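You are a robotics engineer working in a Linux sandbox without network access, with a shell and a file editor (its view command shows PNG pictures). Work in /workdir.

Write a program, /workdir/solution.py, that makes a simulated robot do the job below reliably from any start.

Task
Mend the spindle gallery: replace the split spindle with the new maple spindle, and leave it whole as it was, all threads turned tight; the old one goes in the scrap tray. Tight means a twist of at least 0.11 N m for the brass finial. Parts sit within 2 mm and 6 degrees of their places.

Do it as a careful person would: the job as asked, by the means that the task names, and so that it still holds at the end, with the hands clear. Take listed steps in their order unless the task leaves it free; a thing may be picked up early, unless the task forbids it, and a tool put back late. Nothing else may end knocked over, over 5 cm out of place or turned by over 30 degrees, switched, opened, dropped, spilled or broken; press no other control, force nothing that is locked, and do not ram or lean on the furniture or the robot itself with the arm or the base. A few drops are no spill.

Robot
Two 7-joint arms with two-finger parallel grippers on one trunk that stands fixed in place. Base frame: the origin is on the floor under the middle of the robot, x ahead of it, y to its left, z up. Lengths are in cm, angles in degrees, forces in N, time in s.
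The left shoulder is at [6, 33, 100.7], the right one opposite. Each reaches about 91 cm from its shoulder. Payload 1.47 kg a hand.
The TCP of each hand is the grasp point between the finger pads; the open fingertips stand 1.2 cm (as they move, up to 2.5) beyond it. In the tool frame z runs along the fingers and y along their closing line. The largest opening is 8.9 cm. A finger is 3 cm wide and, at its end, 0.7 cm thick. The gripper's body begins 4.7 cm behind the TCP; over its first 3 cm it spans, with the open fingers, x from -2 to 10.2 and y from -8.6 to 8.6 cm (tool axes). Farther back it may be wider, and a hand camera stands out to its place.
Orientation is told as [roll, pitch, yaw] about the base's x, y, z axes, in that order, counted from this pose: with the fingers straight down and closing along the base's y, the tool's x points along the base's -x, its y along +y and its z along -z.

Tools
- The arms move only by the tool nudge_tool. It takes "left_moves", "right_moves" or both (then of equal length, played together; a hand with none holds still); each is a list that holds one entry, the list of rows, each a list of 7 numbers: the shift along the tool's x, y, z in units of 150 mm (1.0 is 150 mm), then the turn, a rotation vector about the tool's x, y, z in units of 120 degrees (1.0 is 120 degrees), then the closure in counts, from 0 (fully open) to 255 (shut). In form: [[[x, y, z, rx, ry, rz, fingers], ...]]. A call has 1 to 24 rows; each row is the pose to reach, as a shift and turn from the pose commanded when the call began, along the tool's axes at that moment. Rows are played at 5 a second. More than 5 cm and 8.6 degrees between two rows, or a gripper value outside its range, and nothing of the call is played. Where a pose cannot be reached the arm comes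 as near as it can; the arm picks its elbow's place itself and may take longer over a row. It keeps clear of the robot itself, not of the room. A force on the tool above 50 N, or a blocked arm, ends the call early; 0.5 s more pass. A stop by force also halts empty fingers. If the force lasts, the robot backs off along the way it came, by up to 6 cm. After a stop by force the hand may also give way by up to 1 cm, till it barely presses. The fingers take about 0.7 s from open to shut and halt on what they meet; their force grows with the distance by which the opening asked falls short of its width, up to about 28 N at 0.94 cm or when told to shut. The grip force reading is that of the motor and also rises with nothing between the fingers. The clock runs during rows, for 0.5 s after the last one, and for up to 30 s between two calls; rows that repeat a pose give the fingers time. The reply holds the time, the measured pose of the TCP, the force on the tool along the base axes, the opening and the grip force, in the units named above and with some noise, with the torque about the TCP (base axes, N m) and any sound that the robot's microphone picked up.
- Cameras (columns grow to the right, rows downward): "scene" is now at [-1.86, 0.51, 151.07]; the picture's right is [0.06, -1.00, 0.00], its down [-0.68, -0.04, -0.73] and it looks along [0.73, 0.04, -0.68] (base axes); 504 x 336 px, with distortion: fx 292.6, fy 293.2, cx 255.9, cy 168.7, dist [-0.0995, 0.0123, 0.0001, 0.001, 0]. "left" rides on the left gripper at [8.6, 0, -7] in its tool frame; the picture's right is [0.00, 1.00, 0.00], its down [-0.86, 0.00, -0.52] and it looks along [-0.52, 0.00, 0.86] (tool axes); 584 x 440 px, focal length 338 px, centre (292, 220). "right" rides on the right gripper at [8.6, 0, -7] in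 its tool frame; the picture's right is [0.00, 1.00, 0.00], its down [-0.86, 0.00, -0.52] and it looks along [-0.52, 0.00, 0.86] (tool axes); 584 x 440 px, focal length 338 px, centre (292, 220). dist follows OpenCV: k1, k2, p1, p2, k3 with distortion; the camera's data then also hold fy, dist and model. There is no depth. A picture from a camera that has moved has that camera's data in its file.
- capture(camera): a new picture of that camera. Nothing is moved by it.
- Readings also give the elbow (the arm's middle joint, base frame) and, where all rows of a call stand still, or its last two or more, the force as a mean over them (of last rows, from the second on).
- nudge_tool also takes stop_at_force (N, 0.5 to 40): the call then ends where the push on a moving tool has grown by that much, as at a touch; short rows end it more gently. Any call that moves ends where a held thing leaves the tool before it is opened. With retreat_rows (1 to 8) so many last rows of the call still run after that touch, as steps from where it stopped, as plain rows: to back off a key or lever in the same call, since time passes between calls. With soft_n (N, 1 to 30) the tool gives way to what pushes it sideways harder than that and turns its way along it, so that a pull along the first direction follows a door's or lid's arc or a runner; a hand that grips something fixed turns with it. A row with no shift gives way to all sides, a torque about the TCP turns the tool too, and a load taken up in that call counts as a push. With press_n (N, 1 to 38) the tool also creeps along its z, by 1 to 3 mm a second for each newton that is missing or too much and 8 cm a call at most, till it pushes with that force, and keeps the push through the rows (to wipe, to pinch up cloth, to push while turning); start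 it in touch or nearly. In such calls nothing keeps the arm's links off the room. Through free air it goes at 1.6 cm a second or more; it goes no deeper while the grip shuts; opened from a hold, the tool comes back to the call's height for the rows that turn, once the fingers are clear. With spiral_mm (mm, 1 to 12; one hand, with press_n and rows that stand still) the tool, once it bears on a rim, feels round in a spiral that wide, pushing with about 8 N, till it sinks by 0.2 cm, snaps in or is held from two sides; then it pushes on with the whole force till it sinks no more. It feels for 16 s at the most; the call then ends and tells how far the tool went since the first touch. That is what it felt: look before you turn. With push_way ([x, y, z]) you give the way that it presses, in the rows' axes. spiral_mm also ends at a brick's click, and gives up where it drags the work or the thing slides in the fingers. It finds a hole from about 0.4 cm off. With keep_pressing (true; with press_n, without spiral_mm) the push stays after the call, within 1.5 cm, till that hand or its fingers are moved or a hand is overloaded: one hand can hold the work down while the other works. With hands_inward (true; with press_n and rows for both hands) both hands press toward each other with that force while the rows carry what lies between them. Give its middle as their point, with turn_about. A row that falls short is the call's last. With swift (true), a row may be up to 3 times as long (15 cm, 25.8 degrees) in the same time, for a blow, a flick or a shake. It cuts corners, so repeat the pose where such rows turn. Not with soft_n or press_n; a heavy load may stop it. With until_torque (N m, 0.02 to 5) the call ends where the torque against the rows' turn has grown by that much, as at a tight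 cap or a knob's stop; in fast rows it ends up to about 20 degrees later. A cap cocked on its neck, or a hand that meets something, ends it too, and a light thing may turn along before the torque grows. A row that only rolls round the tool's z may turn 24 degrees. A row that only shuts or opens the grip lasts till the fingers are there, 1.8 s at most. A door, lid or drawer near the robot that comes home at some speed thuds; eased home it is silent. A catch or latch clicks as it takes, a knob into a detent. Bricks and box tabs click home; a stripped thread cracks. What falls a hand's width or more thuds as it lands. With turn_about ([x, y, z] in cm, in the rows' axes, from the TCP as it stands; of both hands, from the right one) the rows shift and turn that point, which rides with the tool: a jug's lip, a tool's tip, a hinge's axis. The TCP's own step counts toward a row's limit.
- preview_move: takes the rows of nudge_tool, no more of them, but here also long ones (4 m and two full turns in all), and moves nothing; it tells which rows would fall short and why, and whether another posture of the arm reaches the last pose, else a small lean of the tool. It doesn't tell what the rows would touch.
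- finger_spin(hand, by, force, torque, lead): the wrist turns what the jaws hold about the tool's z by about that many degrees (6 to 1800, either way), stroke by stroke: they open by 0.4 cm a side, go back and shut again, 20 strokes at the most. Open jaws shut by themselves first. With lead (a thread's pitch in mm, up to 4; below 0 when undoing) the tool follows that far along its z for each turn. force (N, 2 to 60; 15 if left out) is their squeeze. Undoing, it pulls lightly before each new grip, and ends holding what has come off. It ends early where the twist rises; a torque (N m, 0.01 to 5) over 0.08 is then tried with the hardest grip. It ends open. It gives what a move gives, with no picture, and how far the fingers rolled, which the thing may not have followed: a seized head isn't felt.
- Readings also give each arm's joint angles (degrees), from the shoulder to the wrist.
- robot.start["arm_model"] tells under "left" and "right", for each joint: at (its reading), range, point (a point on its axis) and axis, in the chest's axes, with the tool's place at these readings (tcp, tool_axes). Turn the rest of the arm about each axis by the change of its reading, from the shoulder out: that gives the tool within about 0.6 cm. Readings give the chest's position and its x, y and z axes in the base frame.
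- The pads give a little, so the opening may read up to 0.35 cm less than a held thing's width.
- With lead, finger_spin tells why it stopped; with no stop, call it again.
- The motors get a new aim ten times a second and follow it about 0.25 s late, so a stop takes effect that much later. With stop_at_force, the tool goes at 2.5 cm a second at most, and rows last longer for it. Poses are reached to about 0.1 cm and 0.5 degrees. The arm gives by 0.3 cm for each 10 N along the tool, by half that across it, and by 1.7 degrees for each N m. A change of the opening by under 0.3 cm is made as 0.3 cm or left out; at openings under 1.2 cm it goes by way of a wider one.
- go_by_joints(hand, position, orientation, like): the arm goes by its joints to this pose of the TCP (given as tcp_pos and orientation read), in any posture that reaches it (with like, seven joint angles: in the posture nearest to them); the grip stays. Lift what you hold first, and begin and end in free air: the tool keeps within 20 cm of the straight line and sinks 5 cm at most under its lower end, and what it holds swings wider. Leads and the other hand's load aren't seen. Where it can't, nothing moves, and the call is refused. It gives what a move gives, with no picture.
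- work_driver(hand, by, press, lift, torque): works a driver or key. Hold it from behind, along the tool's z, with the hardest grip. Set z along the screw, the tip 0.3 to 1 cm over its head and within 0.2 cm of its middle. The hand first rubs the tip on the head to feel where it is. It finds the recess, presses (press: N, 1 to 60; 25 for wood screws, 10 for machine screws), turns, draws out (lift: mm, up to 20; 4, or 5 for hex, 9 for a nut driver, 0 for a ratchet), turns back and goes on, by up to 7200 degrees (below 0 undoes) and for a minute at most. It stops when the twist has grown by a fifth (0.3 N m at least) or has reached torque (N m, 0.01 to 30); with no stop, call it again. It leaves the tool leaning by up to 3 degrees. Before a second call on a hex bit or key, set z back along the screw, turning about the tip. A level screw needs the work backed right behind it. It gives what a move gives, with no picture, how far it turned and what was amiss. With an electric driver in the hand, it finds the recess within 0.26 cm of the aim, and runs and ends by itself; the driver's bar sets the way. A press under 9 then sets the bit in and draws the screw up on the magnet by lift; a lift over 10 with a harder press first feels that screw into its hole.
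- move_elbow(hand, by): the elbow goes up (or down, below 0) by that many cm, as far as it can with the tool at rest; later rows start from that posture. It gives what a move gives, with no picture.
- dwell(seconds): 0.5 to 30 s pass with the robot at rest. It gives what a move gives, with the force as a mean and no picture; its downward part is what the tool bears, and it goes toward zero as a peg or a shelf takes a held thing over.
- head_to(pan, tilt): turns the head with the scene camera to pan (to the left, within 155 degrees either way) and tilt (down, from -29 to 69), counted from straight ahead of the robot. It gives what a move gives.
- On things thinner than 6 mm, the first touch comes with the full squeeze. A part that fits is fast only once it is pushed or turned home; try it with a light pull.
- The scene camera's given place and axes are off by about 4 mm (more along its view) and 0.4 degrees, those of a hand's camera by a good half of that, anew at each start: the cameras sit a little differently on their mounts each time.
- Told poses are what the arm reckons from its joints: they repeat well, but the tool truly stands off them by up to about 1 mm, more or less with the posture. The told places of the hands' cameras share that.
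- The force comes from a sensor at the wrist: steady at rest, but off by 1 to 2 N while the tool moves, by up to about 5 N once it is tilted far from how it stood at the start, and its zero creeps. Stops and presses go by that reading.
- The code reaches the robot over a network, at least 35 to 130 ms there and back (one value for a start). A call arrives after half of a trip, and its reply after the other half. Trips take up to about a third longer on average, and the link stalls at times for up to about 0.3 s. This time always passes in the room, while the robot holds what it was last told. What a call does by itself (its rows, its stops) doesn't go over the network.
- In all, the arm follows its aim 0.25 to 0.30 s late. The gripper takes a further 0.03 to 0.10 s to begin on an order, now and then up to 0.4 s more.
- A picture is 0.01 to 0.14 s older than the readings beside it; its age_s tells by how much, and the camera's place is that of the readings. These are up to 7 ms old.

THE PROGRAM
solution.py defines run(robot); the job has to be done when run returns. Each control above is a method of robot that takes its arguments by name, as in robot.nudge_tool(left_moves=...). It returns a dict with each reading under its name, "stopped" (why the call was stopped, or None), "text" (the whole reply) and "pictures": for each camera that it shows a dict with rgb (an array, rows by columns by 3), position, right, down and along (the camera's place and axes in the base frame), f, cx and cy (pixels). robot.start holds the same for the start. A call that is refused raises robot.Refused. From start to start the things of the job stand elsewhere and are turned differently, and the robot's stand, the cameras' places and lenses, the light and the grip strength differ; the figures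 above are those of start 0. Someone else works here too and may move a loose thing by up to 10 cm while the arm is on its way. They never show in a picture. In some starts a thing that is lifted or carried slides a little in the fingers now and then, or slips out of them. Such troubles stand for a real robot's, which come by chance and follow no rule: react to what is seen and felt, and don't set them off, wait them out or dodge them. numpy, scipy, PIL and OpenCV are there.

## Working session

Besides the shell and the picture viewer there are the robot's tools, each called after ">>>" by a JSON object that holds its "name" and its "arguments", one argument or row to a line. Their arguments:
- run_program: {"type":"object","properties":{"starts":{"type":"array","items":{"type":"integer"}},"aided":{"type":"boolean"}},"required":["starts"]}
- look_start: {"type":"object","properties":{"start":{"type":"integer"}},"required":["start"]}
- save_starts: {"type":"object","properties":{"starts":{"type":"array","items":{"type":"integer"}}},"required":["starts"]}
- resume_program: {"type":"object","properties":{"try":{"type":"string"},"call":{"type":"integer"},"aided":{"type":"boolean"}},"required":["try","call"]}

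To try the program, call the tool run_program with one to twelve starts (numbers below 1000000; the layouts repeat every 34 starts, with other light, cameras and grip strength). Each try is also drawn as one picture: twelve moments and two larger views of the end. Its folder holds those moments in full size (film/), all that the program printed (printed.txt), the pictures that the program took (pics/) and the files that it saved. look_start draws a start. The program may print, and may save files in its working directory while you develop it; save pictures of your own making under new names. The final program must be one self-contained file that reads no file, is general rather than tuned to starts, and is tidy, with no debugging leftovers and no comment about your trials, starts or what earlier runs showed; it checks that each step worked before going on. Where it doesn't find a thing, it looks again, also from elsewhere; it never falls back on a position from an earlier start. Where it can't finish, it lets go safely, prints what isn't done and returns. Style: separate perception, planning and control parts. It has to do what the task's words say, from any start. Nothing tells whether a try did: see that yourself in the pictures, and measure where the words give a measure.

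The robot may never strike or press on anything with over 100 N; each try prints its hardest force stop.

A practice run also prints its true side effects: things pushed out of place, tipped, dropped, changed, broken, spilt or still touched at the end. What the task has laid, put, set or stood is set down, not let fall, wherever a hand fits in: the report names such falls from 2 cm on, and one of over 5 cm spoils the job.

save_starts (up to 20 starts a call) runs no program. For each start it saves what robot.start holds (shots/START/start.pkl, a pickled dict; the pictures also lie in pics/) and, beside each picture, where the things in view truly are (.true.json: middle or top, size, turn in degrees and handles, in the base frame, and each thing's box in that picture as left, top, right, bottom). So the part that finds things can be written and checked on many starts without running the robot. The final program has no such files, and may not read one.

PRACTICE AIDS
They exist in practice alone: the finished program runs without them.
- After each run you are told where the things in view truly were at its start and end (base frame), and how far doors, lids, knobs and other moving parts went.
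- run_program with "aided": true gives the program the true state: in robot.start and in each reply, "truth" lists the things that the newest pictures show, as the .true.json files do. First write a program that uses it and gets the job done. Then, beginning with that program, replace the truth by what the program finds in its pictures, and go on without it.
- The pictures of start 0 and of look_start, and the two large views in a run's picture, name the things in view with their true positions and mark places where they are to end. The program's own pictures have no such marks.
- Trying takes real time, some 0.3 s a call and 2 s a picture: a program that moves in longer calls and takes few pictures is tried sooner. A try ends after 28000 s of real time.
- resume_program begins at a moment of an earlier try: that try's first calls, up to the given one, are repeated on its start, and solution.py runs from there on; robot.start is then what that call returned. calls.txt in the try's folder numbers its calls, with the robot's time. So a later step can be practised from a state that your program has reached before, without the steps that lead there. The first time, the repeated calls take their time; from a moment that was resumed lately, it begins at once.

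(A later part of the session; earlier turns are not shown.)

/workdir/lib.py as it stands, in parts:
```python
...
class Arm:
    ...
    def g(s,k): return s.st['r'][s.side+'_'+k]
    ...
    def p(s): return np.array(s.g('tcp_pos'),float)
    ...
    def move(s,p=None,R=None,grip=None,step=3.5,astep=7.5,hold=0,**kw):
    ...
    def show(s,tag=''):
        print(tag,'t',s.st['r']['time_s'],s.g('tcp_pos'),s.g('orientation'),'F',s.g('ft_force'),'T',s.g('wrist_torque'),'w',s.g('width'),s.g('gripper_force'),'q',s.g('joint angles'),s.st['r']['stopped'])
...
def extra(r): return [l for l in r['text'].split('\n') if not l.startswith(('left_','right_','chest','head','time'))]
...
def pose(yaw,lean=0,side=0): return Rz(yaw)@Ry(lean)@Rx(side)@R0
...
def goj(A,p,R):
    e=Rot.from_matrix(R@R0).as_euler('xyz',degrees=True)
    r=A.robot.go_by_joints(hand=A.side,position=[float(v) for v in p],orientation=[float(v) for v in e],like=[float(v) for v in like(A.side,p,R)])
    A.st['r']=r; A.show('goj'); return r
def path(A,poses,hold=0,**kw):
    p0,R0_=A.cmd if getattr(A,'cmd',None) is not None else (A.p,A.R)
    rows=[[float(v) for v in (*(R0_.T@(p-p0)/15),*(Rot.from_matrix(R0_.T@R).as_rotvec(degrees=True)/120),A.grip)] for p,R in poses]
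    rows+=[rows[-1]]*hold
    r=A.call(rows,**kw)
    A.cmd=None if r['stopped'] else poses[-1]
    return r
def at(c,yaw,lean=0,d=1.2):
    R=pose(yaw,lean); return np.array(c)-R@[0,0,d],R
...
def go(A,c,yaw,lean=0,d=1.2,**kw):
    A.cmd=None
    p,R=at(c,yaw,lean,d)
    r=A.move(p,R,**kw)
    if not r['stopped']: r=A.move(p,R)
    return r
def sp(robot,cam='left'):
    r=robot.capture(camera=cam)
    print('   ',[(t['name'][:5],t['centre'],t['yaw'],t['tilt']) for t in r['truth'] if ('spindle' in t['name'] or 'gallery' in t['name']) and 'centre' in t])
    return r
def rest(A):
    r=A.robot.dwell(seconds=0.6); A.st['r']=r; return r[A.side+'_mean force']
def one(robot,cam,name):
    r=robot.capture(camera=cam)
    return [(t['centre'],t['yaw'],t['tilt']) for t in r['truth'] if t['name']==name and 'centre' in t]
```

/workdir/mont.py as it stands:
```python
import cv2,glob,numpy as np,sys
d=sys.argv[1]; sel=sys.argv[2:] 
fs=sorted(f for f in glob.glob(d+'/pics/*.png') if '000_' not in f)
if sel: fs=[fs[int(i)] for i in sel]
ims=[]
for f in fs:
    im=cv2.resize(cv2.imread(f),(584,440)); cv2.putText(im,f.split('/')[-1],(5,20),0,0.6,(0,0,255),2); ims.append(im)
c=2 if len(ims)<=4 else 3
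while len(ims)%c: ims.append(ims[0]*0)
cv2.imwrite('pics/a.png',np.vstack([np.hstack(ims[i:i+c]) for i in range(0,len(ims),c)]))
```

>>> {"name": "resume_program", "arguments": {
  "try": "runs/010_start2",
  "call": 175,
  "aided": true
}}

```text
start 2: the program ran to its end; ended at 687 s after 100 calls; force stops 0; side effects: rail split is still touched; picture: runs/012_start2/film.png
truly, at the start (base frame, cm): maple spindle middle [55.0, 19.5, 86.1], turned -90.0 degrees; new maple spindle middle [52.0, 34.5, 85.1], turned -90.0 degrees; maple spindle middle [55.0, 11.0, 86.1], turned -90.0 degrees; maple spindle middle [55.0, 6.7, 86.1], turned -90.0 degrees; maple spindle middle [55.0, 2.5, 86.1], turned -90.0 degrees; gallery rail middle [55.0, 11.0, 90.3], turned -90.0 degrees; brass finial middle [55.0, 23.8, 92.7], turned -90.0 degrees; brass finial middle [55.0, -1.8, 92.7], turned -90.0 degrees; split spindle middle [55.0, 15.2, 86.1], turned -90.0 degrees; scrap tray top [52.0, -13.5, 80.4], turned -90.0 degrees; gallery base middle [55.0, 11.0, 86.3], turned -90.0 degrees; lid middle [70.5, -15.5, 99.3], turned -110.0 degrees; scrap tray middle [52.0, -13.5, 81.2], turned -90.0 degrees
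truly, at the end (base frame, cm): maple spindle middle [54.9, 19.5, 86.1], turned -90.0 degrees; new maple spindle middle [52.0, 34.5, 85.1], turned -90.0 degrees; maple spindle middle [54.9, 11.0, 86.1], turned -90.0 degrees; maple spindle middle [54.9, 6.8, 86.1], turned -90.0 degrees; maple spindle middle [54.9, 2.6, 86.1], turned -90.0 degrees; gallery rail middle [43.4, 11.0, 80.7], turned -90.0 degrees; brass finial middle [46.0, 30.1, 81.7], turned -142.0 degrees; brass finial middle [44.9, -6.0, 81.7], turned -76.0 degrees; split spindle middle [50.9, 15.2, 95.8], turned -91.0 degrees; scrap tray top [52.0, -13.6, 80.4], turned -90.0 degrees; gallery base middle [54.9, 11.1, 86.3], turned -90.0 degrees; scrap tray middle [52.0, -13.6, 81.2], turned -90.0 degrees; sanding block middle [68.5, 21.0, 81.5], turned -82.0 degrees; raw test board middle [68.5, 2.5, 80.7], turned -88.0 degrees; lid middle [70.5, -15.5, 99.3], turned -110.0 degrees; foam brush middle [78.0, 14.2, 80.7], turned 82.0 degrees
, -90.0, 0), ('maple', [54.9, 11.0, 86.1], -90.0, 0), ('maple', [54.9, 6.8, 86.1], -90.0, 0), ('maple', [54.9, 2.6, 86.1], -89.0, 0), ('galle', [43.4, 11.0, 80.7], -90.0, 0), ('split', [54.9, 15.3, 86.1], -90.0, 0), ('galle', [54.9, 11.0, 86.3], -90.0, 0)]
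0.2 [-0.52, 0.71, -0.86] [0.07, -0.07, -0.02]
0.5 [-0.3, 0.07, -0.7] [-0.04, -0.06, -0.02]
1 [-0.16, -0.05, -0.74] [-0.01, -0.04, -0.02]
1.5 [-0.13, -0.12, -0.79] [0.01, -0.04, -0.01]
    [('maple', [54.9, 19.5, 86.1], -90.0, 0), ('new m', [52.0, 34.5, 85.1], -90.0, 0), ('maple', [54.9, 11.0, 86.1], -90.0, 0), ('maple', [54.9, 6.7, 86.1], -90.0, 0), ('maple', [54.9, 2.5, 86.1], -90.0, 0), ('galle', [43.4, 11.0, 80.7], -90.0, 0), ('split', [54.9, 15.3, 87.7], -90.0, 0), ('galle', [54.9, 11.0, 86.3], -90.0, 0)]
    [('maple', [54.9, 19.5, 86.1], -90.0, 0), ('new m', [52.0, 34.5, 85.1], -90.0, 0), ('maple', [54.9, 11.0, 86.1], -90.0, 0), ('maple', [54.9, 6.7, 86.1], -90.0, 0), ('maple', [54.9, 2.5, 86.1], -90.0, 0), ('galle', [43.4, 11.0, 80.7], -90.0, 0), ('split', [54.9, 15.3, 87.7], -90.0, 0), ('galle', [54.9, 11.0, 86.3], -90.0, 0)]
(0, 0) z 87.36999999999999 F [-0.3  0.1  0.6] [0.0, -0.06, -0.01] [([54.9, 15.2, 86.1], -90.0, 0)]
(0.1, 0) z 87.39 F [0.1 0.  0.3] [0.01, -0.05, -0.01] [([54.9, 15.3, 86.1], -90.0, 0)]
(0, 0.1) z 87.41 F [-0.8 -2.3  2.4] [-0.13, 0.02, -0.02] [([54.9, 15.4, 86.1], -90.0, 0)]
(-0.2, 0) z 87.96 F [ 3.8 -0.  -0.8] [0.01, -0.24, -0.02] [([54.8, 15.3, 86.6], -90.0, 1)]
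(0, -0.2) z 88.3 F [ 0.  -0.2  0.3] [0.03, -0.05, -0.02] [([54.9, 15.0, 87.0], -90.0, 0)]
(0.3, 0) z 88.28999999999999 F [0.  0.  0.4] [-0.02, -0.06, -0.01] [([55.3, 15.3, 87.0], -90.0, 0)]
(0, 0.3) z 87.88 F [ 1.9 -2.5 -1. ] [-0.16, -0.13, -0.01] [([54.8, 15.4, 86.5], -91.0, 1)]
(0, 0) z 88.03 F [-0.6  0.1  0.1] [0.0, -0.07, -0.01] [([54.9, 15.3, 86.7], -90.0, 1)]
    [('maple', [54.9, 19.5, 86.1], -90.0, 0), ('new m', [52.0, 34.5, 85.1], -90.0, 0), ('maple', [54.9, 11.0, 86.1], -90.0, 0), ('maple', [54.9, 6.8, 86.1], -90.0, 0), ('maple', [54.9, 2.6, 86.1], -90.0, 0), ('galle', [43.4, 11.0, 80.7], -90.0, 0), ('split', [54.9, 15.2, 95.6], -90.0, 1), ('galle', [54.9, 11.1, 86.3], -90.0, 0)]
    [('maple', [54.9, 19.5, 86.1], -90.0, 0), ('new m', [52.0, 34.5, 85.1], -90.0, 0), ('maple', [54.9, 11.0, 86.1], -90.0, 0), ('maple', [54.9, 6.8, 86.1], -90.0, 0), ('maple', [54.9, 2.6, 86.1], -90.0, 0), ('galle', [43.4, 11.0, 80.7], -90.0, 0), ('split', [50.9, 15.2, 95.8], -91.0, 1), ('galle', [54.9, 11.1, 86.3], -90.0, 0)]
```

```bash
cd /workdir; cat runs/012_start2/printed.txt | sed "s/ q .*//" | grep -v maple; python3 mont.py runs/012_start2 1 2 4 6 -2 -1
```

```text
 t 586.6 [43.45, 11.02, 82.56] [-0.3, 0.0, -90.1] F [-0.5, 0.0, -0.1] T [0.15, -0.09, 0.0] w 2.6 26.0
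[-0.31  0.16  0.71]
[([43.4, 11.0, 80.7], -90.0, 0)]
[([43.4, 11.0, 80.7], -90.0, 0)]
[-0.09, -0.08, -0.69]
 t 599.5 [54.92, 15.36, 88.65] [-0.2, -0.1, -89.6] F [-0.3, -0.2, -0.5] T [0.03, -0.06, -0.02] w 1.32 26.2
[-0.29, -0.21, -0.59]
0.2 [-0.52, 0.71, -0.86] [0.07, -0.07, -0.02]
0.5 [-0.3, 0.07, -0.7] [-0.04, -0.06, -0.02]
1 [-0.16, -0.05, -0.74] [-0.01, -0.04, -0.02]
1.5 [-0.13, -0.12, -0.79] [0.01, -0.04, -0.01]
(0, 0) z 87.36999999999999 F [-0.3  0.1  0.6] [0.0, -0.06, -0.01] [([54.9, 15.2, 86.1], -90.0, 0)]
(0.1, 0) z 87.39 F [0.1 0.  0.3] [0.01, -0.05, -0.01] [([54.9, 15.3, 86.1], -90.0, 0)]
(0, 0.1) z 87.41 F [-0.8 -2.3  2.4] [-0.13, 0.02, -0.02] [([54.9, 15.4, 86.1], -90.0, 0)]
(-0.2, 0) z 87.96 F [ 3.8 -0.  -0.8] [0.01, -0.24, -0.02] [([54.8, 15.3, 86.6], -90.0, 1)]
(0, -0.2) z 88.3 F [ 0.  -0.2  0.3] [0.03, -0.05, -0.02] [([54.9, 15.0, 87.0], -90.0, 0)]
(0.3, 0) z 88.28999999999999 F [0.  0.  0.4] [-0.02, -0.06, -0.01] [([55.3, 15.3, 87.0], -90.0, 0)]
(0, 0.3) z 87.88 F [ 1.9 -2.5 -1. ] [-0.16, -0.13, -0.01] [([54.8, 15.4, 86.5], -91.0, 1)]
(0, 0) z 88.03 F [-0.6  0.1  0.1] [0.0, -0.07, -0.01] [([54.9, 15.3, 86.7], -90.0, 1)]
```

View /workdir/pics/a.png

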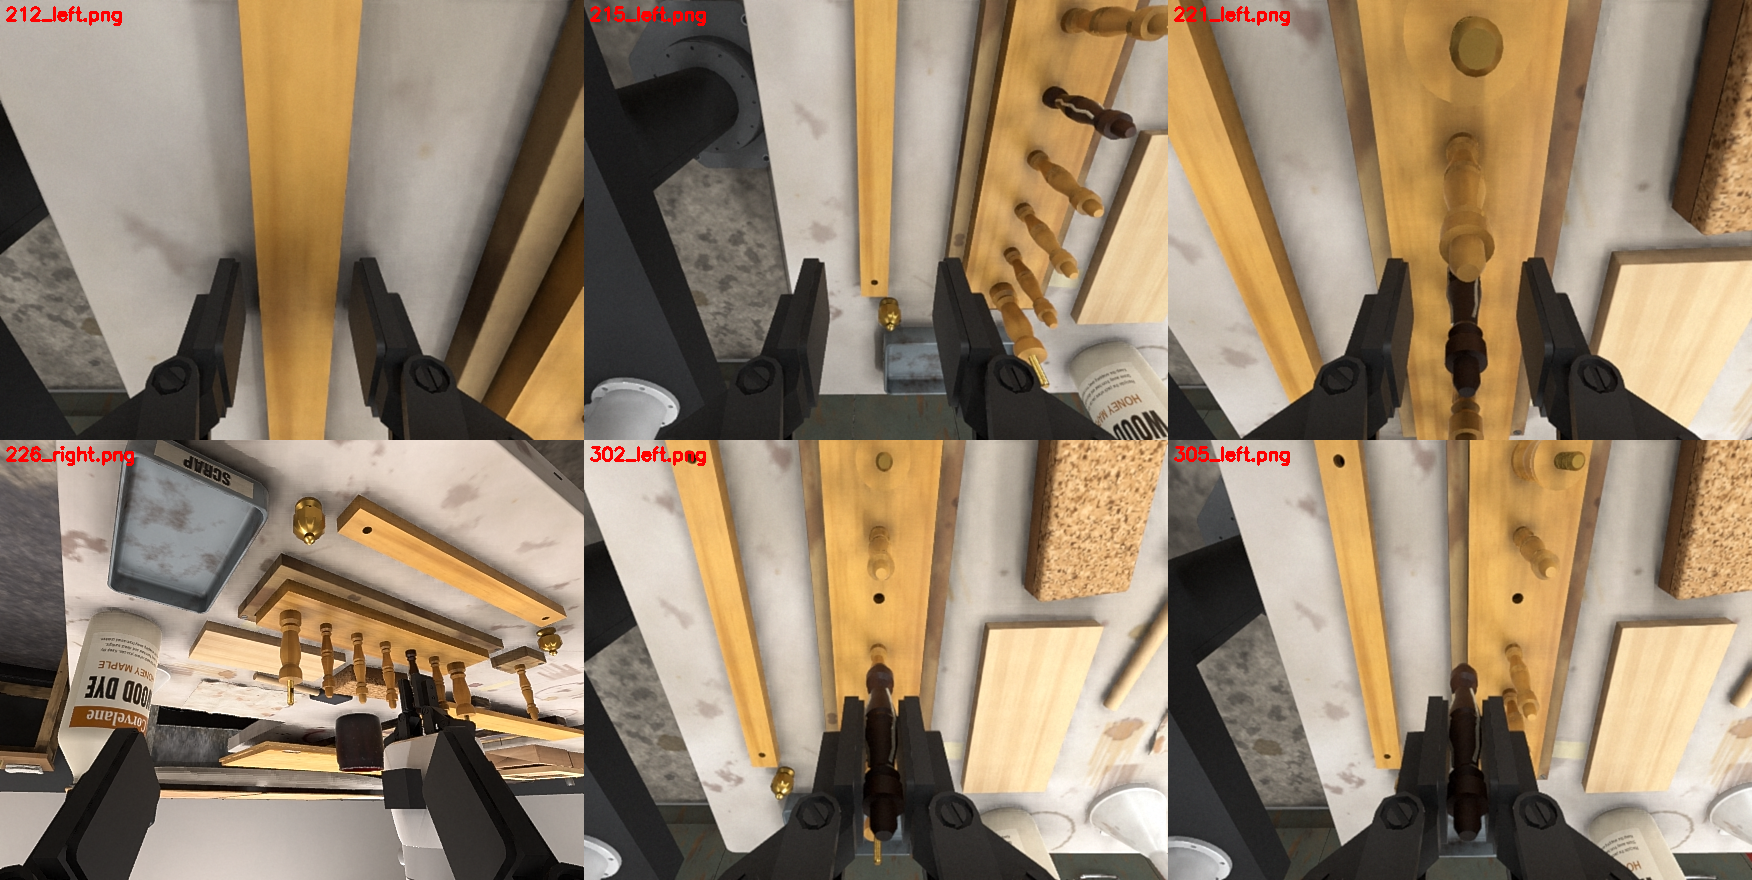

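```bash
cd /workdir; tail -1 runs/012_start2/calls.txt; cat > body.py <<'E'
def run(robot):
    st={'r':robot.start}
    L=Arm(robot,'left',st); Rr=Arm(robot,'right',st)
    G=np.array([54.9,11.07,0.])
    Rr.grip=0; Rr.move(G+[-10,-50,105],pose(0,0))
    A=L; A.grip=255
    T=np.array([52,-13.6,80.4])
    go(A,G+[-8,0,104],230)
    go(A,T+[0,5,102],170,30);A.show()
    go(A,T+[4.5,0,88],170,62,d=6.8);A.show(); print(one(robot,'left','split spindle'))
    robot.capture(camera='scene')
    r=A.move(*at(T+[4.5,0,0],170,62,d=6.8),step=0.3,stop_at_force=4); A.show(); print(extra(r),one(robot,'left','split spindle'))
    A.move(grip=170,hold=3); print(one(robot,'left','split spindle'))
    go(A,T+[2,0,12],170,62,d=6.8);print(one(robot,'left','split spindle'))
    go(A,T+[0,5,102-80.4],170,30);A.show()
    go(A,G+[-8,10,104],230); A.show()
    N=np.array([52,34.5,0])
    go(A,N+[0,0,97],270); sp(robot)
    go(A,N+[0,0,86.5],270); sp(robot)
    A.move(grip=255,hold=4); A.show()
    go(A,N+[0,0,88.5],270); print(one(robot,'left','new maple spindle'))
    go(A,N+[0,0,98],270); print(one(robot,'left','new maple spindle'))
    S=G+[0,4.25,0]
    go(A,S+[0,0,98],270); sp(robot)
    for dx,dy in [(0,0),(0.2,0),(0,0.25),(-0.2,-0.2)]:
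        go(A,S+[dx,dy,88.7],270); f0=np.array(rest(A))
        r=A.move(hold=4,press_n=4,spiral_mm=4)
        print((dx,dy),A.p-[0,0,1.2],'F',A.g('ft_force'),extra(r),r['time_s'],one(robot,'left','new maple spindle'))
        A.move(A.p+[0,0,89+1.2-A.p[2]],step=0.5)
    go(A,S+[0,0,88.7],270); r=A.move(hold=4,press_n=4,spiral_mm=4); print(extra(r))
    A.move(grip=170,hold=3); print(one(robot,'left','new maple spindle'))
    go(A,S+[0,0,97],270); sp(robot)
E
cat lib.py body.py > solution.py
```

```text
275 687.5 s capture
```

>>> {"name": "resume_program", "arguments": {
  "try": "runs/012_start2",
  "call": 275,
  "aided": true
}}

```text
start 2: the program ran to its end; ended at 843 s after 74 calls; force stops 0; side effects: none; picture: runs/013_start2/film.png
truly, at the start (base frame, cm): maple spindle middle [55.0, 19.5, 86.1], turned -90.0 degrees; new maple spindle middle [52.0, 34.5, 85.1], turned -90.0 degrees; maple spindle middle [55.0, 11.0, 86.1], turned -90.0 degrees; maple spindle middle [55.0, 6.7, 86.1], turned -90.0 degrees; maple spindle middle [55.0, 2.5, 86.1], turned -90.0 degrees; gallery rail middle [55.0, 11.0, 90.3], turned -90.0 degrees; brass finial middle [55.0, 23.8, 92.7], turned -90.0 degrees; brass finial middle [55.0, -1.8, 92.7], turned -90.0 degrees; split spindle middle [55.0, 15.2, 86.1], turned -90.0 degrees; scrap tray top [52.0, -13.5, 80.4], turned -90.0 degrees; gallery base middle [55.0, 11.0, 86.3], turned -90.0 degrees; lid middle [70.5, -15.5, 99.3], turned -110.0 degrees; scrap tray middle [52.0, -13.5, 81.2], turned -90.0 degrees
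truly, at the end (base frame, cm): maple spindle middle [54.9, 19.4, 86.1], turned -90.0 degrees; new maple spindle middle [54.9, 15.2, 86.1], turned -76.0 degrees; maple spindle middle [54.9, 10.9, 86.1], turned -90.0 degrees; maple spindle middle [54.9, 6.6, 86.1], turned -90.0 degrees; maple spindle middle [54.9, 2.4, 86.1], turned -90.0 degrees; gallery rail middle [43.4, 11.0, 80.7], turned -90.0 degrees; brass finial middle [46.0, 30.1, 81.7], turned -142.0 degrees; brass finial middle [44.9, -6.0, 81.7], turned -76.0 degrees; split spindle middle [52.6, -12.9, 81.1], turned 80.0 degrees; scrap tray top [52.1, -13.7, 80.4], turned -90.0 degrees; gallery base middle [54.9, 10.9, 86.3], turned -90.0 degrees; sanding block middle [68.5, 21.0, 81.5], turned -82.0 degrees; raw test board middle [68.5, 2.5, 80.7], turned -88.0 degrees; foam brush middle [78.0, 14.2, 80.7], turned 82.0 degrees; scrap tray middle [52.1, -13.7, 81.2], turned -90.0 degrees; lid middle [70.5, -15.5, 99.3], turned -110.0 degrees
54.9, 6.8, 86.1], -90.0, 0), ('maple', [54.9, 2.6, 86.1], -90.0, 0), ('galle', [43.4, 11.0, 80.7], -90.0, 0), ('split', [52.6, -12.9, 81.1], 80.0, 90), ('galle', [54.9, 11.1, 86.3], -90.0, 0)]
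 t 751.7 [52.08, 34.49, 87.7] [0.1, 0.3, -89.8] F [-0.5, 0.1, -0.7] T [-0.01, -0.08, -0.01] w 1.32 26.2 q [3.1, 5.0, -4.9, 126.8, 0.2, 48.1, 88.3] None
[([52.0, 34.5, 87.1], -90.0, 1)]
[([52.0, 34.5, 96.6], -90.0, 0)]
    [('maple', [54.9, 19.5, 86.1], -90.0, 0), ('new m', [54.9, 15.3, 96.6], -90.0, 0), ('maple', [54.9, 11.0, 86.1], -90.0, 0), ('maple', [54.9, 6.8, 86.1], -90.0, 0), ('maple', [54.9, 2.6, 86.1], -90.0, 0), ('galle', [43.4, 11.0, 80.7], -90.0, 0), ('split', [52.6, -12.9, 81.1], 80.0, 90), ('galle', [54.9, 11.1, 86.3], -90.0, 0)]
(0, 0) [55.21 15.32 87.5 ] F [-0.3, 0.4, -0.1] ["left joints allow a turn about the tool's z of: [320.0, -70.0]", 'the left tool went since the first touch: [0.3, 0.04, 0.0]', 'stopped in row 5 (left hand): it sank and bears again, or is held from two sides; the commanded pose is now the measured one'] 770.9 [([55.2, 15.3, 86.1], -90.0, 1)]
(0.2, 0) [54.73 15.43 87.5 ] F [0.6, 0.8, 0.1] ["left joints allow a turn about the tool's z of: [320.0, -70.0]", 'the left tool went since the first touch: [-0.39, 0.17, 0.02]', 'stopped in row 5 (left hand): it sank and bears again, or is held from two sides; the commanded pose is now the measured one'] 782.4 [([54.8, 15.4, 86.1], -90.0, 3)]
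(0, 0.25) [55.2  15.08 87.48] F [-1.9, 2.9, 1.2] ["left joints allow a turn about the tool's z of: [320.0, -70.0]", 'the left tool went since the first touch: [0.3, -0.38, -0.03]'] 805.5 [([55.2, 15.1, 86.1], -87.0, 3)]
(-0.2, -0.2) [55.02 15.24 87.44] F [-0.3, 0.1, -0.1] ["left joints allow a turn about the tool's z of: [320.0, -70.0]", 'the left tool went since the first touch: [0.3, 0.15, -0.9]', 'stopped in row 5 (left hand): it sank and bears again, or is held from two sides; the commanded pose is now the measured one'] 816.1 [([55.0, 15.2, 86.1], -87.0, 0)]
["left joints allow a turn about the tool's z of: [320.0, -70.0]", 'the left tool went since the first touch: [-0.1, -0.24, -0.05]']
[([54.9, 15.2, 86.1], -76.0, 0)]
    [('maple', [54.9, 19.4, 86.1], -90.0, 0), ('new m', [54.9, 15.2, 86.1], -76.0, 0), ('maple', [54.9, 10.9, 86.1], -90.0, 0), ('maple', [54.9, 6.6, 86.1], -90.0, 0), ('maple', [54.9, 2.4, 86.1], -90.0, 0), ('galle', [43.4, 11.0, 80.7], -90.0, 0), ('split', [52.6, -12.9, 81.1], 80.0, 90), ('galle', [54.9, 10.9, 86.3], -90.0, 0)]
```

```bash
cd /workdir; cat runs/013_start2/printed.txt | grep -v "'maple'"; python3 mont.py runs/013_start2 1 2 4 5 8 9
```

```text
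 t 695.8 [48.08, 5.31, 128.36] [3.5, 8.9, -147.1] F [0.0, -0.2, -0.9] T [0.04, -0.04, 0.0] w 1.32 26.2 q [34.6, 27.5, 9.1, 23.8, -14.1, 122.4, 66.7] None
 t 697.4 [48.02, 5.19, 128.58] [3.7, 9.4, -147.6] F [-0.1, -0.4, -0.7] T [0.06, -0.05, -0.01] w 1.32 26.0 q [35.2, 27.8, 8.8, 22.8, -14.5, 122.6, 66.2] None
[([48.4, 5.2, 126.1], -148.0, 9)]
 t 734.7 [50.57, -12.49, 83.89] [0.0, 62.6, 170.1] F [0.7, -2.1, 2.0] T [0.14, 0.16, 0.17] w 1.32 25.6 q [45.3, 30.6, 10.8, 113.6, -112.2, 46.0, 139.1] stopped in row 18 (left hand): the force on the tool changed by as much as was asked; the commanded pose now lies on the row's line, as far along as the tool got
["left joints allow a turn about the tool's z of: [320.0, -40.0]", "stopped in row 18 (left hand): the force on the tool changed by as much as was asked; the commanded pose now lies on the row's line, as far along as the tool got"] [([52.8, -12.9, 82.7], 169.0, 62)]
[([52.6, -12.9, 81.1], 80.0, 90)]
[([52.6, -12.9, 81.1], 80.0, 90)]
 t 741.4 [51.37, -8.47, 103.02] [0.0, 30.0, 169.8] F [0.4, -1.0, -0.1] T [0.14, 0.02, 0.07] w 3.0 0.0 q [30.3, 10.2, 18.3, 103.7, -29.7, 45.8, 54.5] None
 t 744.6 [46.87, 21.12, 105.21] [-0.4, 0.0, -129.9] F [-0.1, 0.3, -0.7] T [-0.02, -0.05, -0.01] w 3.0 0.1 q [13.5, -10.2, 2.6, 113.8, 0.3, 76.7, 66.0] None
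 t 751.7 [52.08, 34.49, 87.7] [0.1, 0.3, -89.8] F [-0.5, 0.1, -0.7] T [-0.01, -0.08, -0.01] w 1.32 26.2 q [3.1, 5.0, -4.9, 126.8, 0.2, 48.1, 88.3] None
[([52.0, 34.5, 87.1], -90.0, 1)]
[([52.0, 34.5, 96.6], -90.0, 0)]
(0, 0) [55.21 15.32 87.5 ] F [-0.3, 0.4, -0.1] ["left joints allow a turn about the tool's z of: [320.0, -70.0]", 'the left tool went since the first touch: [0.3, 0.04, 0.0]', 'stopped in row 5 (left hand): it sank and bears again, or is held from two sides; the commanded pose is now the measured one'] 770.9 [([55.2, 15.3, 86.1], -90.0, 1)]
(0.2, 0) [54.73 15.43 87.5 ] F [0.6, 0.8, 0.1] ["left joints allow a turn about the tool's z of: [320.0, -70.0]", 'the left tool went since the first touch: [-0.39, 0.17, 0.02]', 'stopped in row 5 (left hand): it sank and bears again, or is held from two sides; the commanded pose is now the measured one'] 782.4 [([54.8, 15.4, 86.1], -90.0, 3)]
(0, 0.25) [55.2  15.08 87.48] F [-1.9, 2.9, 1.2] ["left joints allow a turn about the tool's z of: [320.0, -70.0]", 'the left tool went since the first touch: [0.3, -0.38, -0.03]'] 805.5 [([55.2, 15.1, 86.1], -87.0, 3)]
(-0.2, -0.2) [55.02 15.24 87.44] F [-0.3, 0.1, -0.1] ["left joints allow a turn about the tool's z of: [320.0, -70.0]", 'the left tool went since the first touch: [0.3, 0.15, -0.9]', 'stopped in row 5 (left hand): it sank and bears again, or is held from two sides; the commanded pose is now the measured one'] 816.1 [([55.0, 15.2, 86.1], -87.0, 0)]
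["left joints allow a turn about the tool's z of: [320.0, -70.0]", 'the left tool went since the first touch: [-0.1, -0.24, -0.05]']
[([54.9, 15.2, 86.1], -76.0, 0)]
```

View /workdir/pics/a.png

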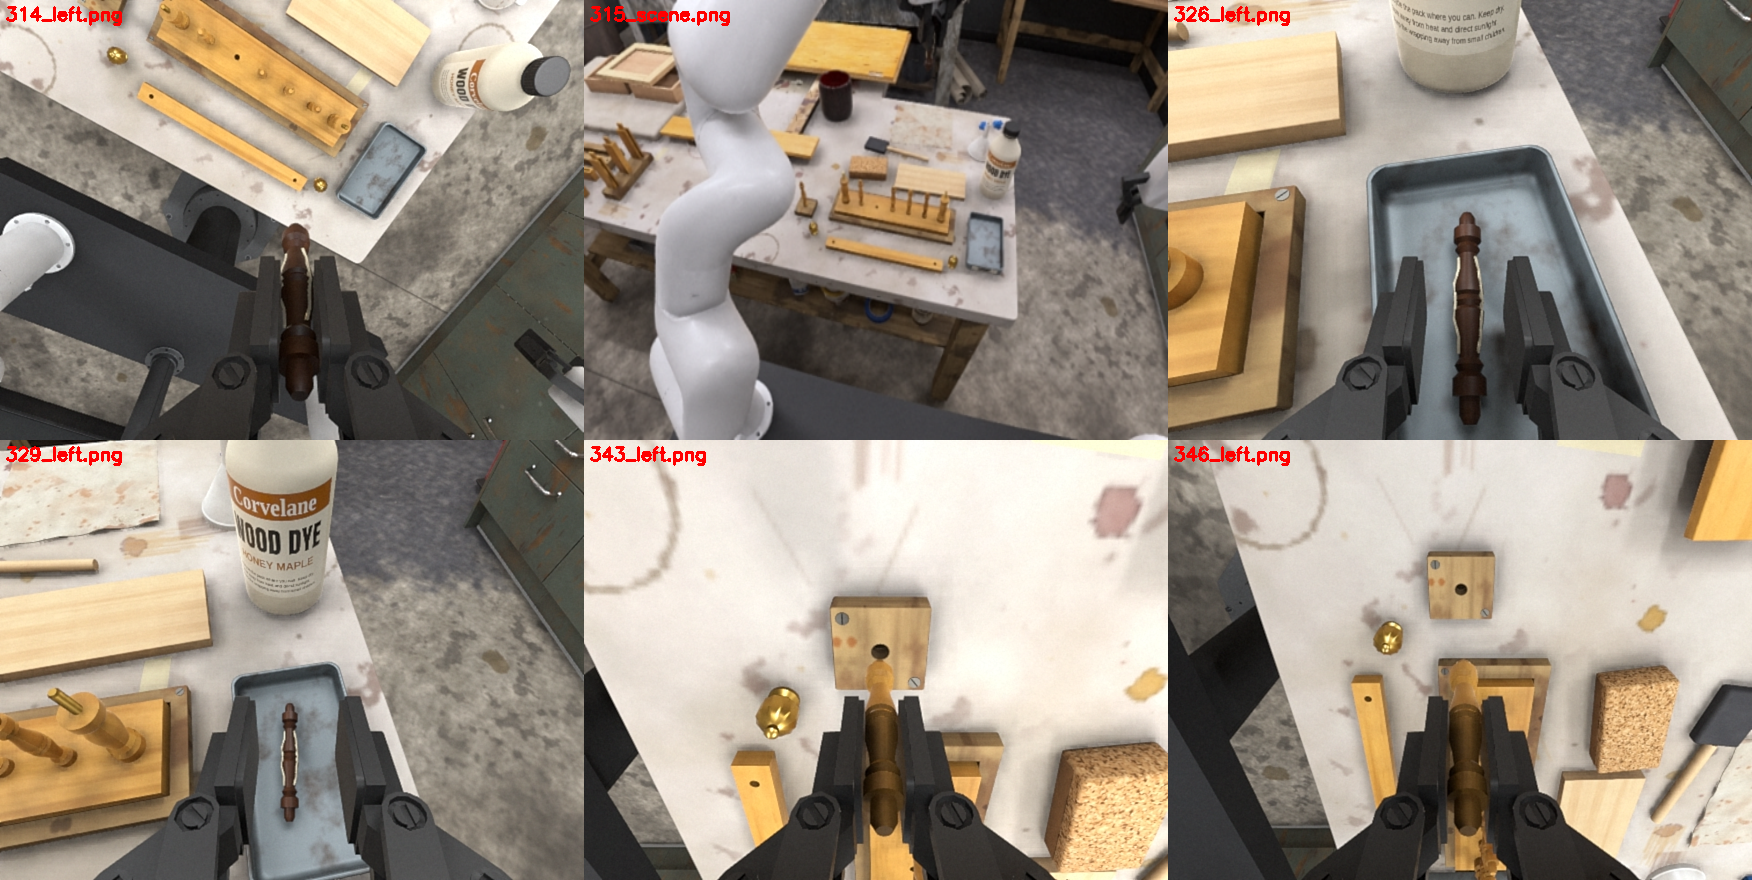

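```bash
cd /workdir; tail -1 runs/013_start2/calls.txt; cat > body.py <<'E'
def run(robot):
    st={'r':robot.start}
    L=Arm(robot,'left',st); Rr=Arm(robot,'right',st)
    G=np.array([54.92,10.92,0.])
    A=L; A.grip=140
    P=np.array([43.42,11.02,0])
    go(A,P+[0,0,97],270); robot.capture(camera='left')
    go(A,P+[0,0,81.35],270); A.move(grip=255,hold=4); A.show(); robot.capture(camera='left')
    go(A,P+[0,0,95],270); go(A,G+[0,0,94],270); f0=np.array(rest(A))
    A.move(*at(G+[0,0,90.7],270),step=0.1,stop_at_force=5); A.show()
    print(one(robot,'left','gallery rail'))
    A.move(grip=140,hold=3); go(A,G+[0,0,97],270); print(one(robot,'left','gallery rail'))
    Fp=np.array([46.0,30.1,0])
    go(A,Fp+[0,0,97],270); go(A,Fp+[0,0,86],270);robot.capture(camera='left'); go(A,Fp+[0,0,81.75],270); robot.capture(camera='left'); A.move(grip=255,hold=4); A.show()
    go(A,Fp+[0,0,96],270); print(one(robot,'left','brass finial'))
    F=G+[0,12.8,0]
    for dx,dy in [(0,0),(0.1,0),(0,0.1),(-0.15,0),(0,-0.15),(0.2,0),(0,0.2),(0,0)]:
        go(A,F+[dx,dy,94.3],270); f0=np.array(rest(A))
        r=A.move(*at(F+[dx,dy,92.8],270),step=0.1,stop_at_force=4)
        print((dx,dy),A.p-[0,0,1.2],'F',A.g('ft_force'),r['stopped'] is not None,one(robot,'left','brass finial'))
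        if (dx,dy)!=(0,0) or r['time_s']<0: pass
        A.move(A.p+[0,0,94.3+1.2-A.p[2]],step=0.3); print(np.array(rest(A))-f0)
    r=A.move(*at(F+[0,0,92.8],270),step=0.1,stop_at_force=4); A.show()
E
cat lib.py body.py > solution.py
```

```text
349 842.6 s capture
```

>>> {"name": "resume_program", "arguments": {
  "try": "runs/013_start2",
  "call": 349,
  "aided": true
}}

```text
start 2: the program ran to its end; ended at 924 s after 87 calls; force stops 0; side effects: rail finial1 is still touched; picture: runs/014_start2/film.png
truly, at the start (base frame, cm): maple spindle middle [55.0, 19.5, 86.1], turned -90.0 degrees; new maple spindle middle [52.0, 34.5, 85.1], turned -90.0 degrees; maple spindle middle [55.0, 11.0, 86.1], turned -90.0 degrees; maple spindle middle [55.0, 6.7, 86.1], turned -90.0 degrees; maple spindle middle [55.0, 2.5, 86.1], turned -90.0 degrees; gallery rail middle [55.0, 11.0, 90.3], turned -90.0 degrees; brass finial middle [55.0, 23.8, 92.7], turned -90.0 degrees; brass finial middle [55.0, -1.8, 92.7], turned -90.0 degrees; split spindle middle [55.0, 15.2, 86.1], turned -90.0 degrees; scrap tray top [52.0, -13.5, 80.4], turned -90.0 degrees; gallery base middle [55.0, 11.0, 86.3], turned -90.0 degrees; lid middle [70.5, -15.5, 99.3], turned -110.0 degrees; scrap tray middle [52.0, -13.5, 81.2], turned -90.0 degrees
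truly, at the end (base frame, cm): maple spindle middle [55.0, 19.2, 86.7], turned -93.0 degrees; new maple spindle middle [55.0, 15.5, 86.6], turned -105.0 degrees; maple spindle middle [55.0, 11.2, 86.5], turned -89.0 degrees; maple spindle middle [55.0, 7.0, 86.4], turned -89.0 degrees; maple spindle middle [55.0, 2.7, 86.3], turned -94.0 degrees; gallery rail middle [45.7, 11.1, 81.3], turned -90.0 degrees; brass finial middle [54.9, 23.8, 94.1], turned -138.0 degrees; brass finial middle [44.9, -6.0, 81.7], turned -76.0 degrees; split spindle middle [52.6, -12.9, 81.1], turned 80.0 degrees; scrap tray top [52.1, -13.7, 80.4], turned -90.0 degrees; gallery base middle [55.0, 11.3, 86.7], turned -90.0 degrees; sanding block middle [68.5, 21.0, 81.5], turned -82.0 degrees; foam brush middle [78.0, 14.2, 80.7], turned 82.0 degrees; raw test board middle [68.5, 2.5, 80.7], turned -88.0 degrees; lid middle [70.5, -15.5, 99.3], turned -110.0 degrees; scrap tray middle [52.1, -13.7, 81.2], turned -90.0 degrees
 t 840.6 [43.37, 11.1, 82.53] [0.2, -0.1, -89.9] F [-0.8, 0.1, -0.6] T [-0.15, -0.06, -0.07] w 2.6 25.7 q [19.7, 6.2, 10.6, 135.7, -1.9, 38.0, 121.9] None
 t 849.3 [54.93, 10.86, 94.42] [0.2, -0.1, -89.8] F [-0.5, 0.2, -0.1] T [0.06, -0.06, 0.04] w 2.6 25.9 q [16.9, 13.8, 8.2, 103.7, -2.1, 62.4, 116.0] stopped in row 12 (left hand): the force on the tool changed by as much as was asked; the commanded pose now lies on the row's line, as far along as the tool got
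[([54.9, 10.8, 92.6], -90.0, 0)]
[([45.7, 11.1, 81.3], -90.0, 90)]
 t 862.5 [45.94, 30.02, 82.96] [0.0, 0.3, -89.9] F [-0.5, -0.2, -0.7] T [0.02, -0.07, -0.02] w 2.24 25.5 q [5.9, 0.2, -1.5, 142.0, -0.5, 37.7, 94.9] None
[([46.0, 30.2, 96.0], -142.0, 0), ([44.9, -6.0, 81.7], -76.0, 0)]
(0, 0) [54.94 23.72 93.63] F [-0.6, 0.1, -0.6] True [([54.9, 23.8, 93.6], -142.0, 0), ([44.9, -6.0, 81.7], -76.0, 0)]
[ 0.07  0.   -0.1 ]
(0.1, 0) [55.04 23.78 93.36] F [-0.1, 0.0, -1.0] True [([55.0, 23.9, 93.3], -142.0, 0), ([44.9, -6.0, 81.7], -76.0, 0)]
[-0.12  0.94 -1.58]
(0, 0.1) [54.93 23.89 94.13] F [-0.6, 0.8, -0.9] True [([55.0, 24.0, 94.1], -140.0, 2), ([44.9, -6.0, 81.7], -76.0, 0)]
[-0.22 -0.17  0.09]
(-0.15, 0) [54.83 23.72 94.11] F [1.2, 0.5, -0.6] True [([54.9, 23.8, 94.1], -140.0, 2), ([44.9, -6.0, 81.7], -76.0, 0)]
[-0.19 -1.25  0.66]
(0, -0.15) [54.93 23.54 94.12] F [-0.2, 0.1, -0.7] True [([54.9, 23.6, 94.1], -140.0, 2), ([44.9, -6.0, 81.7], -76.0, 0)]
[-0.04 -0.12  0.01]
(0.2, 0) [55.12 23.68 94.1 ] F [-0.7, -0.3, -0.4] True [([55.1, 23.8, 94.1], -139.0, 2), ([44.9, -6.0, 81.7], -76.0, 0)]
[-0.1   0.1  -0.95]
(0, 0.2) [54.87 23.95 94.1 ] F [0.1, -0.6, 0.0] True [([54.9, 24.0, 94.1], -139.0, 2), ([44.9, -6.0, 81.7], -76.0, 0)]
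[-1.05  1.61 -2.57]
(0, 0) [54.88 23.72 94.24] F [-0.4, 0.4, -1.6] True [([54.9, 23.8, 94.3], -138.0, 3), ([44.9, -6.0, 81.7], -76.0, 0)]
[ 0.7  -2.57 -3.3 ]
 t 924.0 [54.92, 23.72, 95.28] [0.1, -0.3, -90.1] F [-0.4, 0.0, -0.8] T [0.02, -0.05, -0.02] w 2.24 26.6 q [8.2, 6.0, 2.5, 112.2, 0.0, 61.7, 100.6] stopped in row 7 (left hand): the force on the tool changed by as much as was asked; the commanded pose now lies on the row's line, as far along as the tool got
```

```bash
cd /workdir; cat runs/014_start2/printed.txt | grep -v "'maple'"| sed "s/ q .*//"; tail -1 runs/014_start2/calls.txt
```

```text
 t 840.6 [43.37, 11.1, 82.53] [0.2, -0.1, -89.9] F [-0.8, 0.1, -0.6] T [-0.15, -0.06, -0.07] w 2.6 25.7
 t 849.3 [54.93, 10.86, 94.42] [0.2, -0.1, -89.8] F [-0.5, 0.2, -0.1] T [0.06, -0.06, 0.04] w 2.6 25.9
[([54.9, 10.8, 92.6], -90.0, 0)]
[([45.7, 11.1, 81.3], -90.0, 90)]
 t 862.5 [45.94, 30.02, 82.96] [0.0, 0.3, -89.9] F [-0.5, -0.2, -0.7] T [0.02, -0.07, -0.02] w 2.24 25.5
[([46.0, 30.2, 96.0], -142.0, 0), ([44.9, -6.0, 81.7], -76.0, 0)]
(0, 0) [54.94 23.72 93.63] F [-0.6, 0.1, -0.6] True [([54.9, 23.8, 93.6], -142.0, 0), ([44.9, -6.0, 81.7], -76.0, 0)]
[ 0.07  0.   -0.1 ]
(0.1, 0) [55.04 23.78 93.36] F [-0.1, 0.0, -1.0] True [([55.0, 23.9, 93.3], -142.0, 0), ([44.9, -6.0, 81.7], -76.0, 0)]
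[-0.12  0.94 -1.58]
(0, 0.1) [54.93 23.89 94.13] F [-0.6, 0.8, -0.9] True [([55.0, 24.0, 94.1], -140.0, 2), ([44.9, -6.0, 81.7], -76.0, 0)]
[-0.22 -0.17  0.09]
(-0.15, 0) [54.83 23.72 94.11] F [1.2, 0.5, -0.6] True [([54.9, 23.8, 94.1], -140.0, 2), ([44.9, -6.0, 81.7], -76.0, 0)]
[-0.19 -1.25  0.66]
(0, -0.15) [54.93 23.54 94.12] F [-0.2, 0.1, -0.7] True [([54.9, 23.6, 94.1], -140.0, 2), ([44.9, -6.0, 81.7], -76.0, 0)]
[-0.04 -0.12  0.01]
(0.2, 0) [55.12 23.68 94.1 ] F [-0.7, -0.3, -0.4] True [([55.1, 23.8, 94.1], -139.0, 2), ([44.9, -6.0, 81.7], -76.0, 0)]
[-0.1   0.1  -0.95]
(0, 0.2) [54.87 23.95 94.1 ] F [0.1, -0.6, 0.0] True [([54.9, 24.0, 94.1], -139.0, 2), ([44.9, -6.0, 81.7], -76.0, 0)]
[-1.05  1.61 -2.57]
(0, 0) [54.88 23.72 94.24] F [-0.4, 0.4, -1.6] True [([54.9, 23.8, 94.3], -138.0, 3), ([44.9, -6.0, 81.7], -76.0, 0)]
[ 0.7  -2.57 -3.3 ]
 t 924.0 [54.92, 23.72, 95.28] [0.1, -0.3, -90.1] F [-0.4, 0.0, -0.8] T [0.02, -0.05, -0.02] w 2.24 26.6
436 924.0 s nudge_tool
```

```bash
cd /workdir; cat > body.py <<'E'
def run(robot):
    np.set_printoptions(precision=2,suppress=True)
    st={'r':robot.start}
    L=Arm(robot,'left',st); Rr=Arm(robot,'right',st)
    A=L
    goj(A,[55,20,108],pose(270))
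    def err(p,R): return np.r_[A.p-p,Rot.from_matrix(A.R@R.T).as_rotvec(degrees=True)]
    for tgt in ([60,16,100],[68,16,97],[60,26,100]):
        p,R=at(tgt,270); A.cmd=None
        A.move(p,R); print('first',err(p,R)); rest(A); print(' rest',err(p,R)); rest(A); print(' rest',err(p,R))
        for k in range(4):
            A.move(p,R); print(' again',err(p,R))
        A.cmd=(p,R)
        for k in range(3):
            path(A,[(p-[0,0,0.3*k+0.1*i],R) for i in (1,2,3)]); print(' down',err(p-[0,0,0.3*k+0.3],R),A.g('ft_force'))
        p=p-[0,0,0.9]
        for k in range(4):
            path(A,[(p+[0.03*(k+1),0,0],R)]); print(' x+.03',err(p,R))
        for k in range(3,-1,-1):
            path(A,[(p+[0.03*(k),0,0],R)]); print(' x-.03',err(p,R))
E
cat lib.py body.py > solution.py
```

```text
(no output)
```

>>> {"name": "run_program", "arguments": {
  "starts": [0]
}}

```text
start 0: the program ran to its end; ended at 60 s after 55 calls; force stops 0; side effects: none; picture: runs/015_start0/film.png
truly, at the start (base frame, cm): maple spindle middle [70.0, 19.5, 86.1], turned -90.0 degrees; new maple spindle middle [67.0, 34.5, 85.1], turned -90.0 degrees; maple spindle middle [70.0, 11.0, 86.1], turned -90.0 degrees; maple spindle middle [70.0, 6.7, 86.1], turned -90.0 degrees; maple spindle middle [70.0, 2.5, 86.1], turned -90.0 degrees; gallery rail middle [70.0, 11.0, 90.3], turned -90.0 degrees; brass finial middle [70.0, 23.8, 92.7], turned -90.0 degrees; brass finial middle [70.0, -1.8, 92.7], turned -90.0 degrees; split spindle middle [70.0, 15.2, 86.1], turned -90.0 degrees; scrap tray top [67.0, -13.5, 80.4], turned -90.0 degrees; gallery base middle [70.0, 11.0, 86.3], turned -90.0 degrees
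truly, at the end (base frame, cm): maple spindle middle [70.0, 19.5, 86.1], turned -90.0 degrees; new maple spindle middle [67.0, 34.5, 85.1], turned -90.0 degrees; maple spindle middle [70.0, 11.0, 86.1], turned -90.0 degrees; maple spindle middle [70.0, 6.7, 86.1], turned -90.0 degrees; maple spindle middle [70.0, 2.5, 86.1], turned -90.0 degrees; gallery rail middle [70.0, 11.0, 90.3], turned -90.0 degrees; brass finial middle [70.0, 23.8, 92.7], turned -90.0 degrees; brass finial middle [70.0, -1.8, 92.7], turned -90.0 degrees; split spindle middle [70.0, 15.2, 86.1], turned -90.0 degrees; scrap tray top [67.0, -13.5, 80.4], turned -90.0 degrees; gallery base middle [70.0, 11.0, 86.3], turned -90.0 degrees; sanding block middle [83.5, 21.0, 81.5], turned -82.0 degrees; raw test board middle [83.5, 2.5, 80.7], turned -88.0 degrees; foam brush middle [93.0, 14.2, 80.7], turned 82.0 degrees; scrap tray middle [67.0, -13.5, 81.2], turned -90.0 degrees
.   -0.2  -0.4 ]
 rest [-0.05  0.03  0.04 -0.   -0.2  -0.4 ]
 again [-0.04  0.02  0.02 -0.    0.3   0.1 ]
 again [-0.02 -0.01  0.03  0.   -0.3   0.1 ]
 again [ 0.    0.   -0.03  0.   -0.2   0.1 ]
 again [ 0.01  0.01 -0.05 -0.    0.3   0.1 ]
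 down [ 0.03  0.01 -0.03 -0.    0.3   0.1 ] [-0.3, 0.0, -0.1]
 down [ 0.03  0.01 -0.07 -0.    0.3   0.1 ] [-0.4, -0.1, -0.2]
 down [ 0.06 -0.01 -0.07 -0.    0.3   0.1 ] [-0.2, -0.4, -0.1]
 x+.03 [ 0.06 -0.01 -0.05 -0.    0.3   0.1 ]
 x+.03 [ 0.06 -0.01 -0.05 -0.    0.3   0.1 ]
 x+.03 [ 0.16  0.   -0.07 -0.    0.3   0.1 ]
 x+.03 [ 0.15  0.   -0.08 -0.    0.3   0.1 ]
 x-.03 [ 0.15  0.   -0.08 -0.    0.3   0.1 ]
 x-.03 [ 0.15  0.   -0.08 -0.    0.3   0.1 ]
 x-.03 [ 0.05  0.   -0.07 -0.    0.3   0.1 ]
 x-.03 [ 0.05  0.   -0.07 -0.    0.3   0.1 ]
first [ 0.01  0.    0.04  0.1  -0.   -0.4 ]
 rest [-0.01 -0.02  0.08  0.1  -0.1  -0.4 ]
 rest [-0.01 -0.02  0.07  0.1  -0.1  -0.4 ]
 again [-0.05 -0.02 -0.04  0.1  -0.1   0.1 ]
 again [ 0.09 -0.01 -0.01  0.1  -0.1   0.1 ]
 again [-0.01 -0.02 -0.04 -0.4   0.4   0.1 ]
 again [-0.05  0.01  0.07  0.1  -0.1   0.1 ]
 down [-0.01 -0.02  0.    0.1   0.    0.1 ] [-0.5, -0.2, -0.2]
 down [ 0.   -0.03  0.1   0.1  -0.1   0.1 ] [-0.3, -0.1, -0.3]
 down [ 0.03  0.01  0.06  0.1  -0.1   0.1 ] [-0.1, 0.2, 0.1]
 x+.03 [ 0.03  0.02  0.06  0.1  -0.1   0.1 ]
 x+.03 [ 0.03  0.02  0.06  0.1  -0.1   0.1 ]
 x+.03 [ 0.03  0.02  0.06  0.1  -0.1   0.1 ]
 x+.03 [ 0.11  0.03  0.06  0.1  -0.1   0.1 ]
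 x-.03 [ 0.11  0.02  0.06  0.1  -0.1   0.1 ]
 x-.03 [ 0.02  0.01  0.06  0.1  -0.1   0.1 ]
 x-.03 [ 0.02  0.01  0.05  0.1  -0.1   0.1 ]
 x-.03 [ 0.02  0.01  0.05  0.1  -0.1   0.1 ]
first [-0.03  0.03  0.07  0.1  -0.1   0.1 ]
 rest [-0.03  0.03  0.06  0.1  -0.1   0.1 ]
 rest [-0.03  0.03  0.06  0.1  -0.1   0.1 ]
 again [-0.03  0.01 -0.06  0.1  -0.1  -0.4 ]
 again [0.07 0.07 0.09 0.1  0.4  0.1 ]
 again [-0.02 -0.08 -0.05  0.1  -0.1   0.1 ]
 again [-0.04  0.01 -0.03 -0.4  -0.1   0.1 ]
 down [-0.01  0.02 -0.06 -0.4  -0.1   0.1 ] [-0.5, -0.6, -0.4]
 down [ 0.01  0.    0.02 -0.4  -0.1   0.1 ] [-0.1, 0.0, -0.3]
 down [ 0.    0.03 -0.02 -0.4  -0.1   0.1 ] [-0.4, 0.0, 0.0]
 x+.03 [ 0.    0.03 -0.01 -0.4  -0.1   0.1 ]
 x+.03 [ 0.    0.03 -0.01 -0.4  -0.1   0.1 ]
 x+.03 [ 0.11  0.03  0.01 -0.4  -0.1   0.1 ]
 x+.03 [ 0.11  0.03  0.   -0.4  -0.1   0.1 ]
 x-.03 [ 0.11  0.03  0.   -0.4  -0.1   0.1 ]
 x-.03 [ 0.11  0.03  0.   -0.4  -0.1   0.1 ]
 x-.03 [-0.01  0.02 -0.01 -0.4  -0.1   0.1 ]
 x-.03 [ 0.    0.02  0.01 -0.4  -0.1   0.1 ]
```

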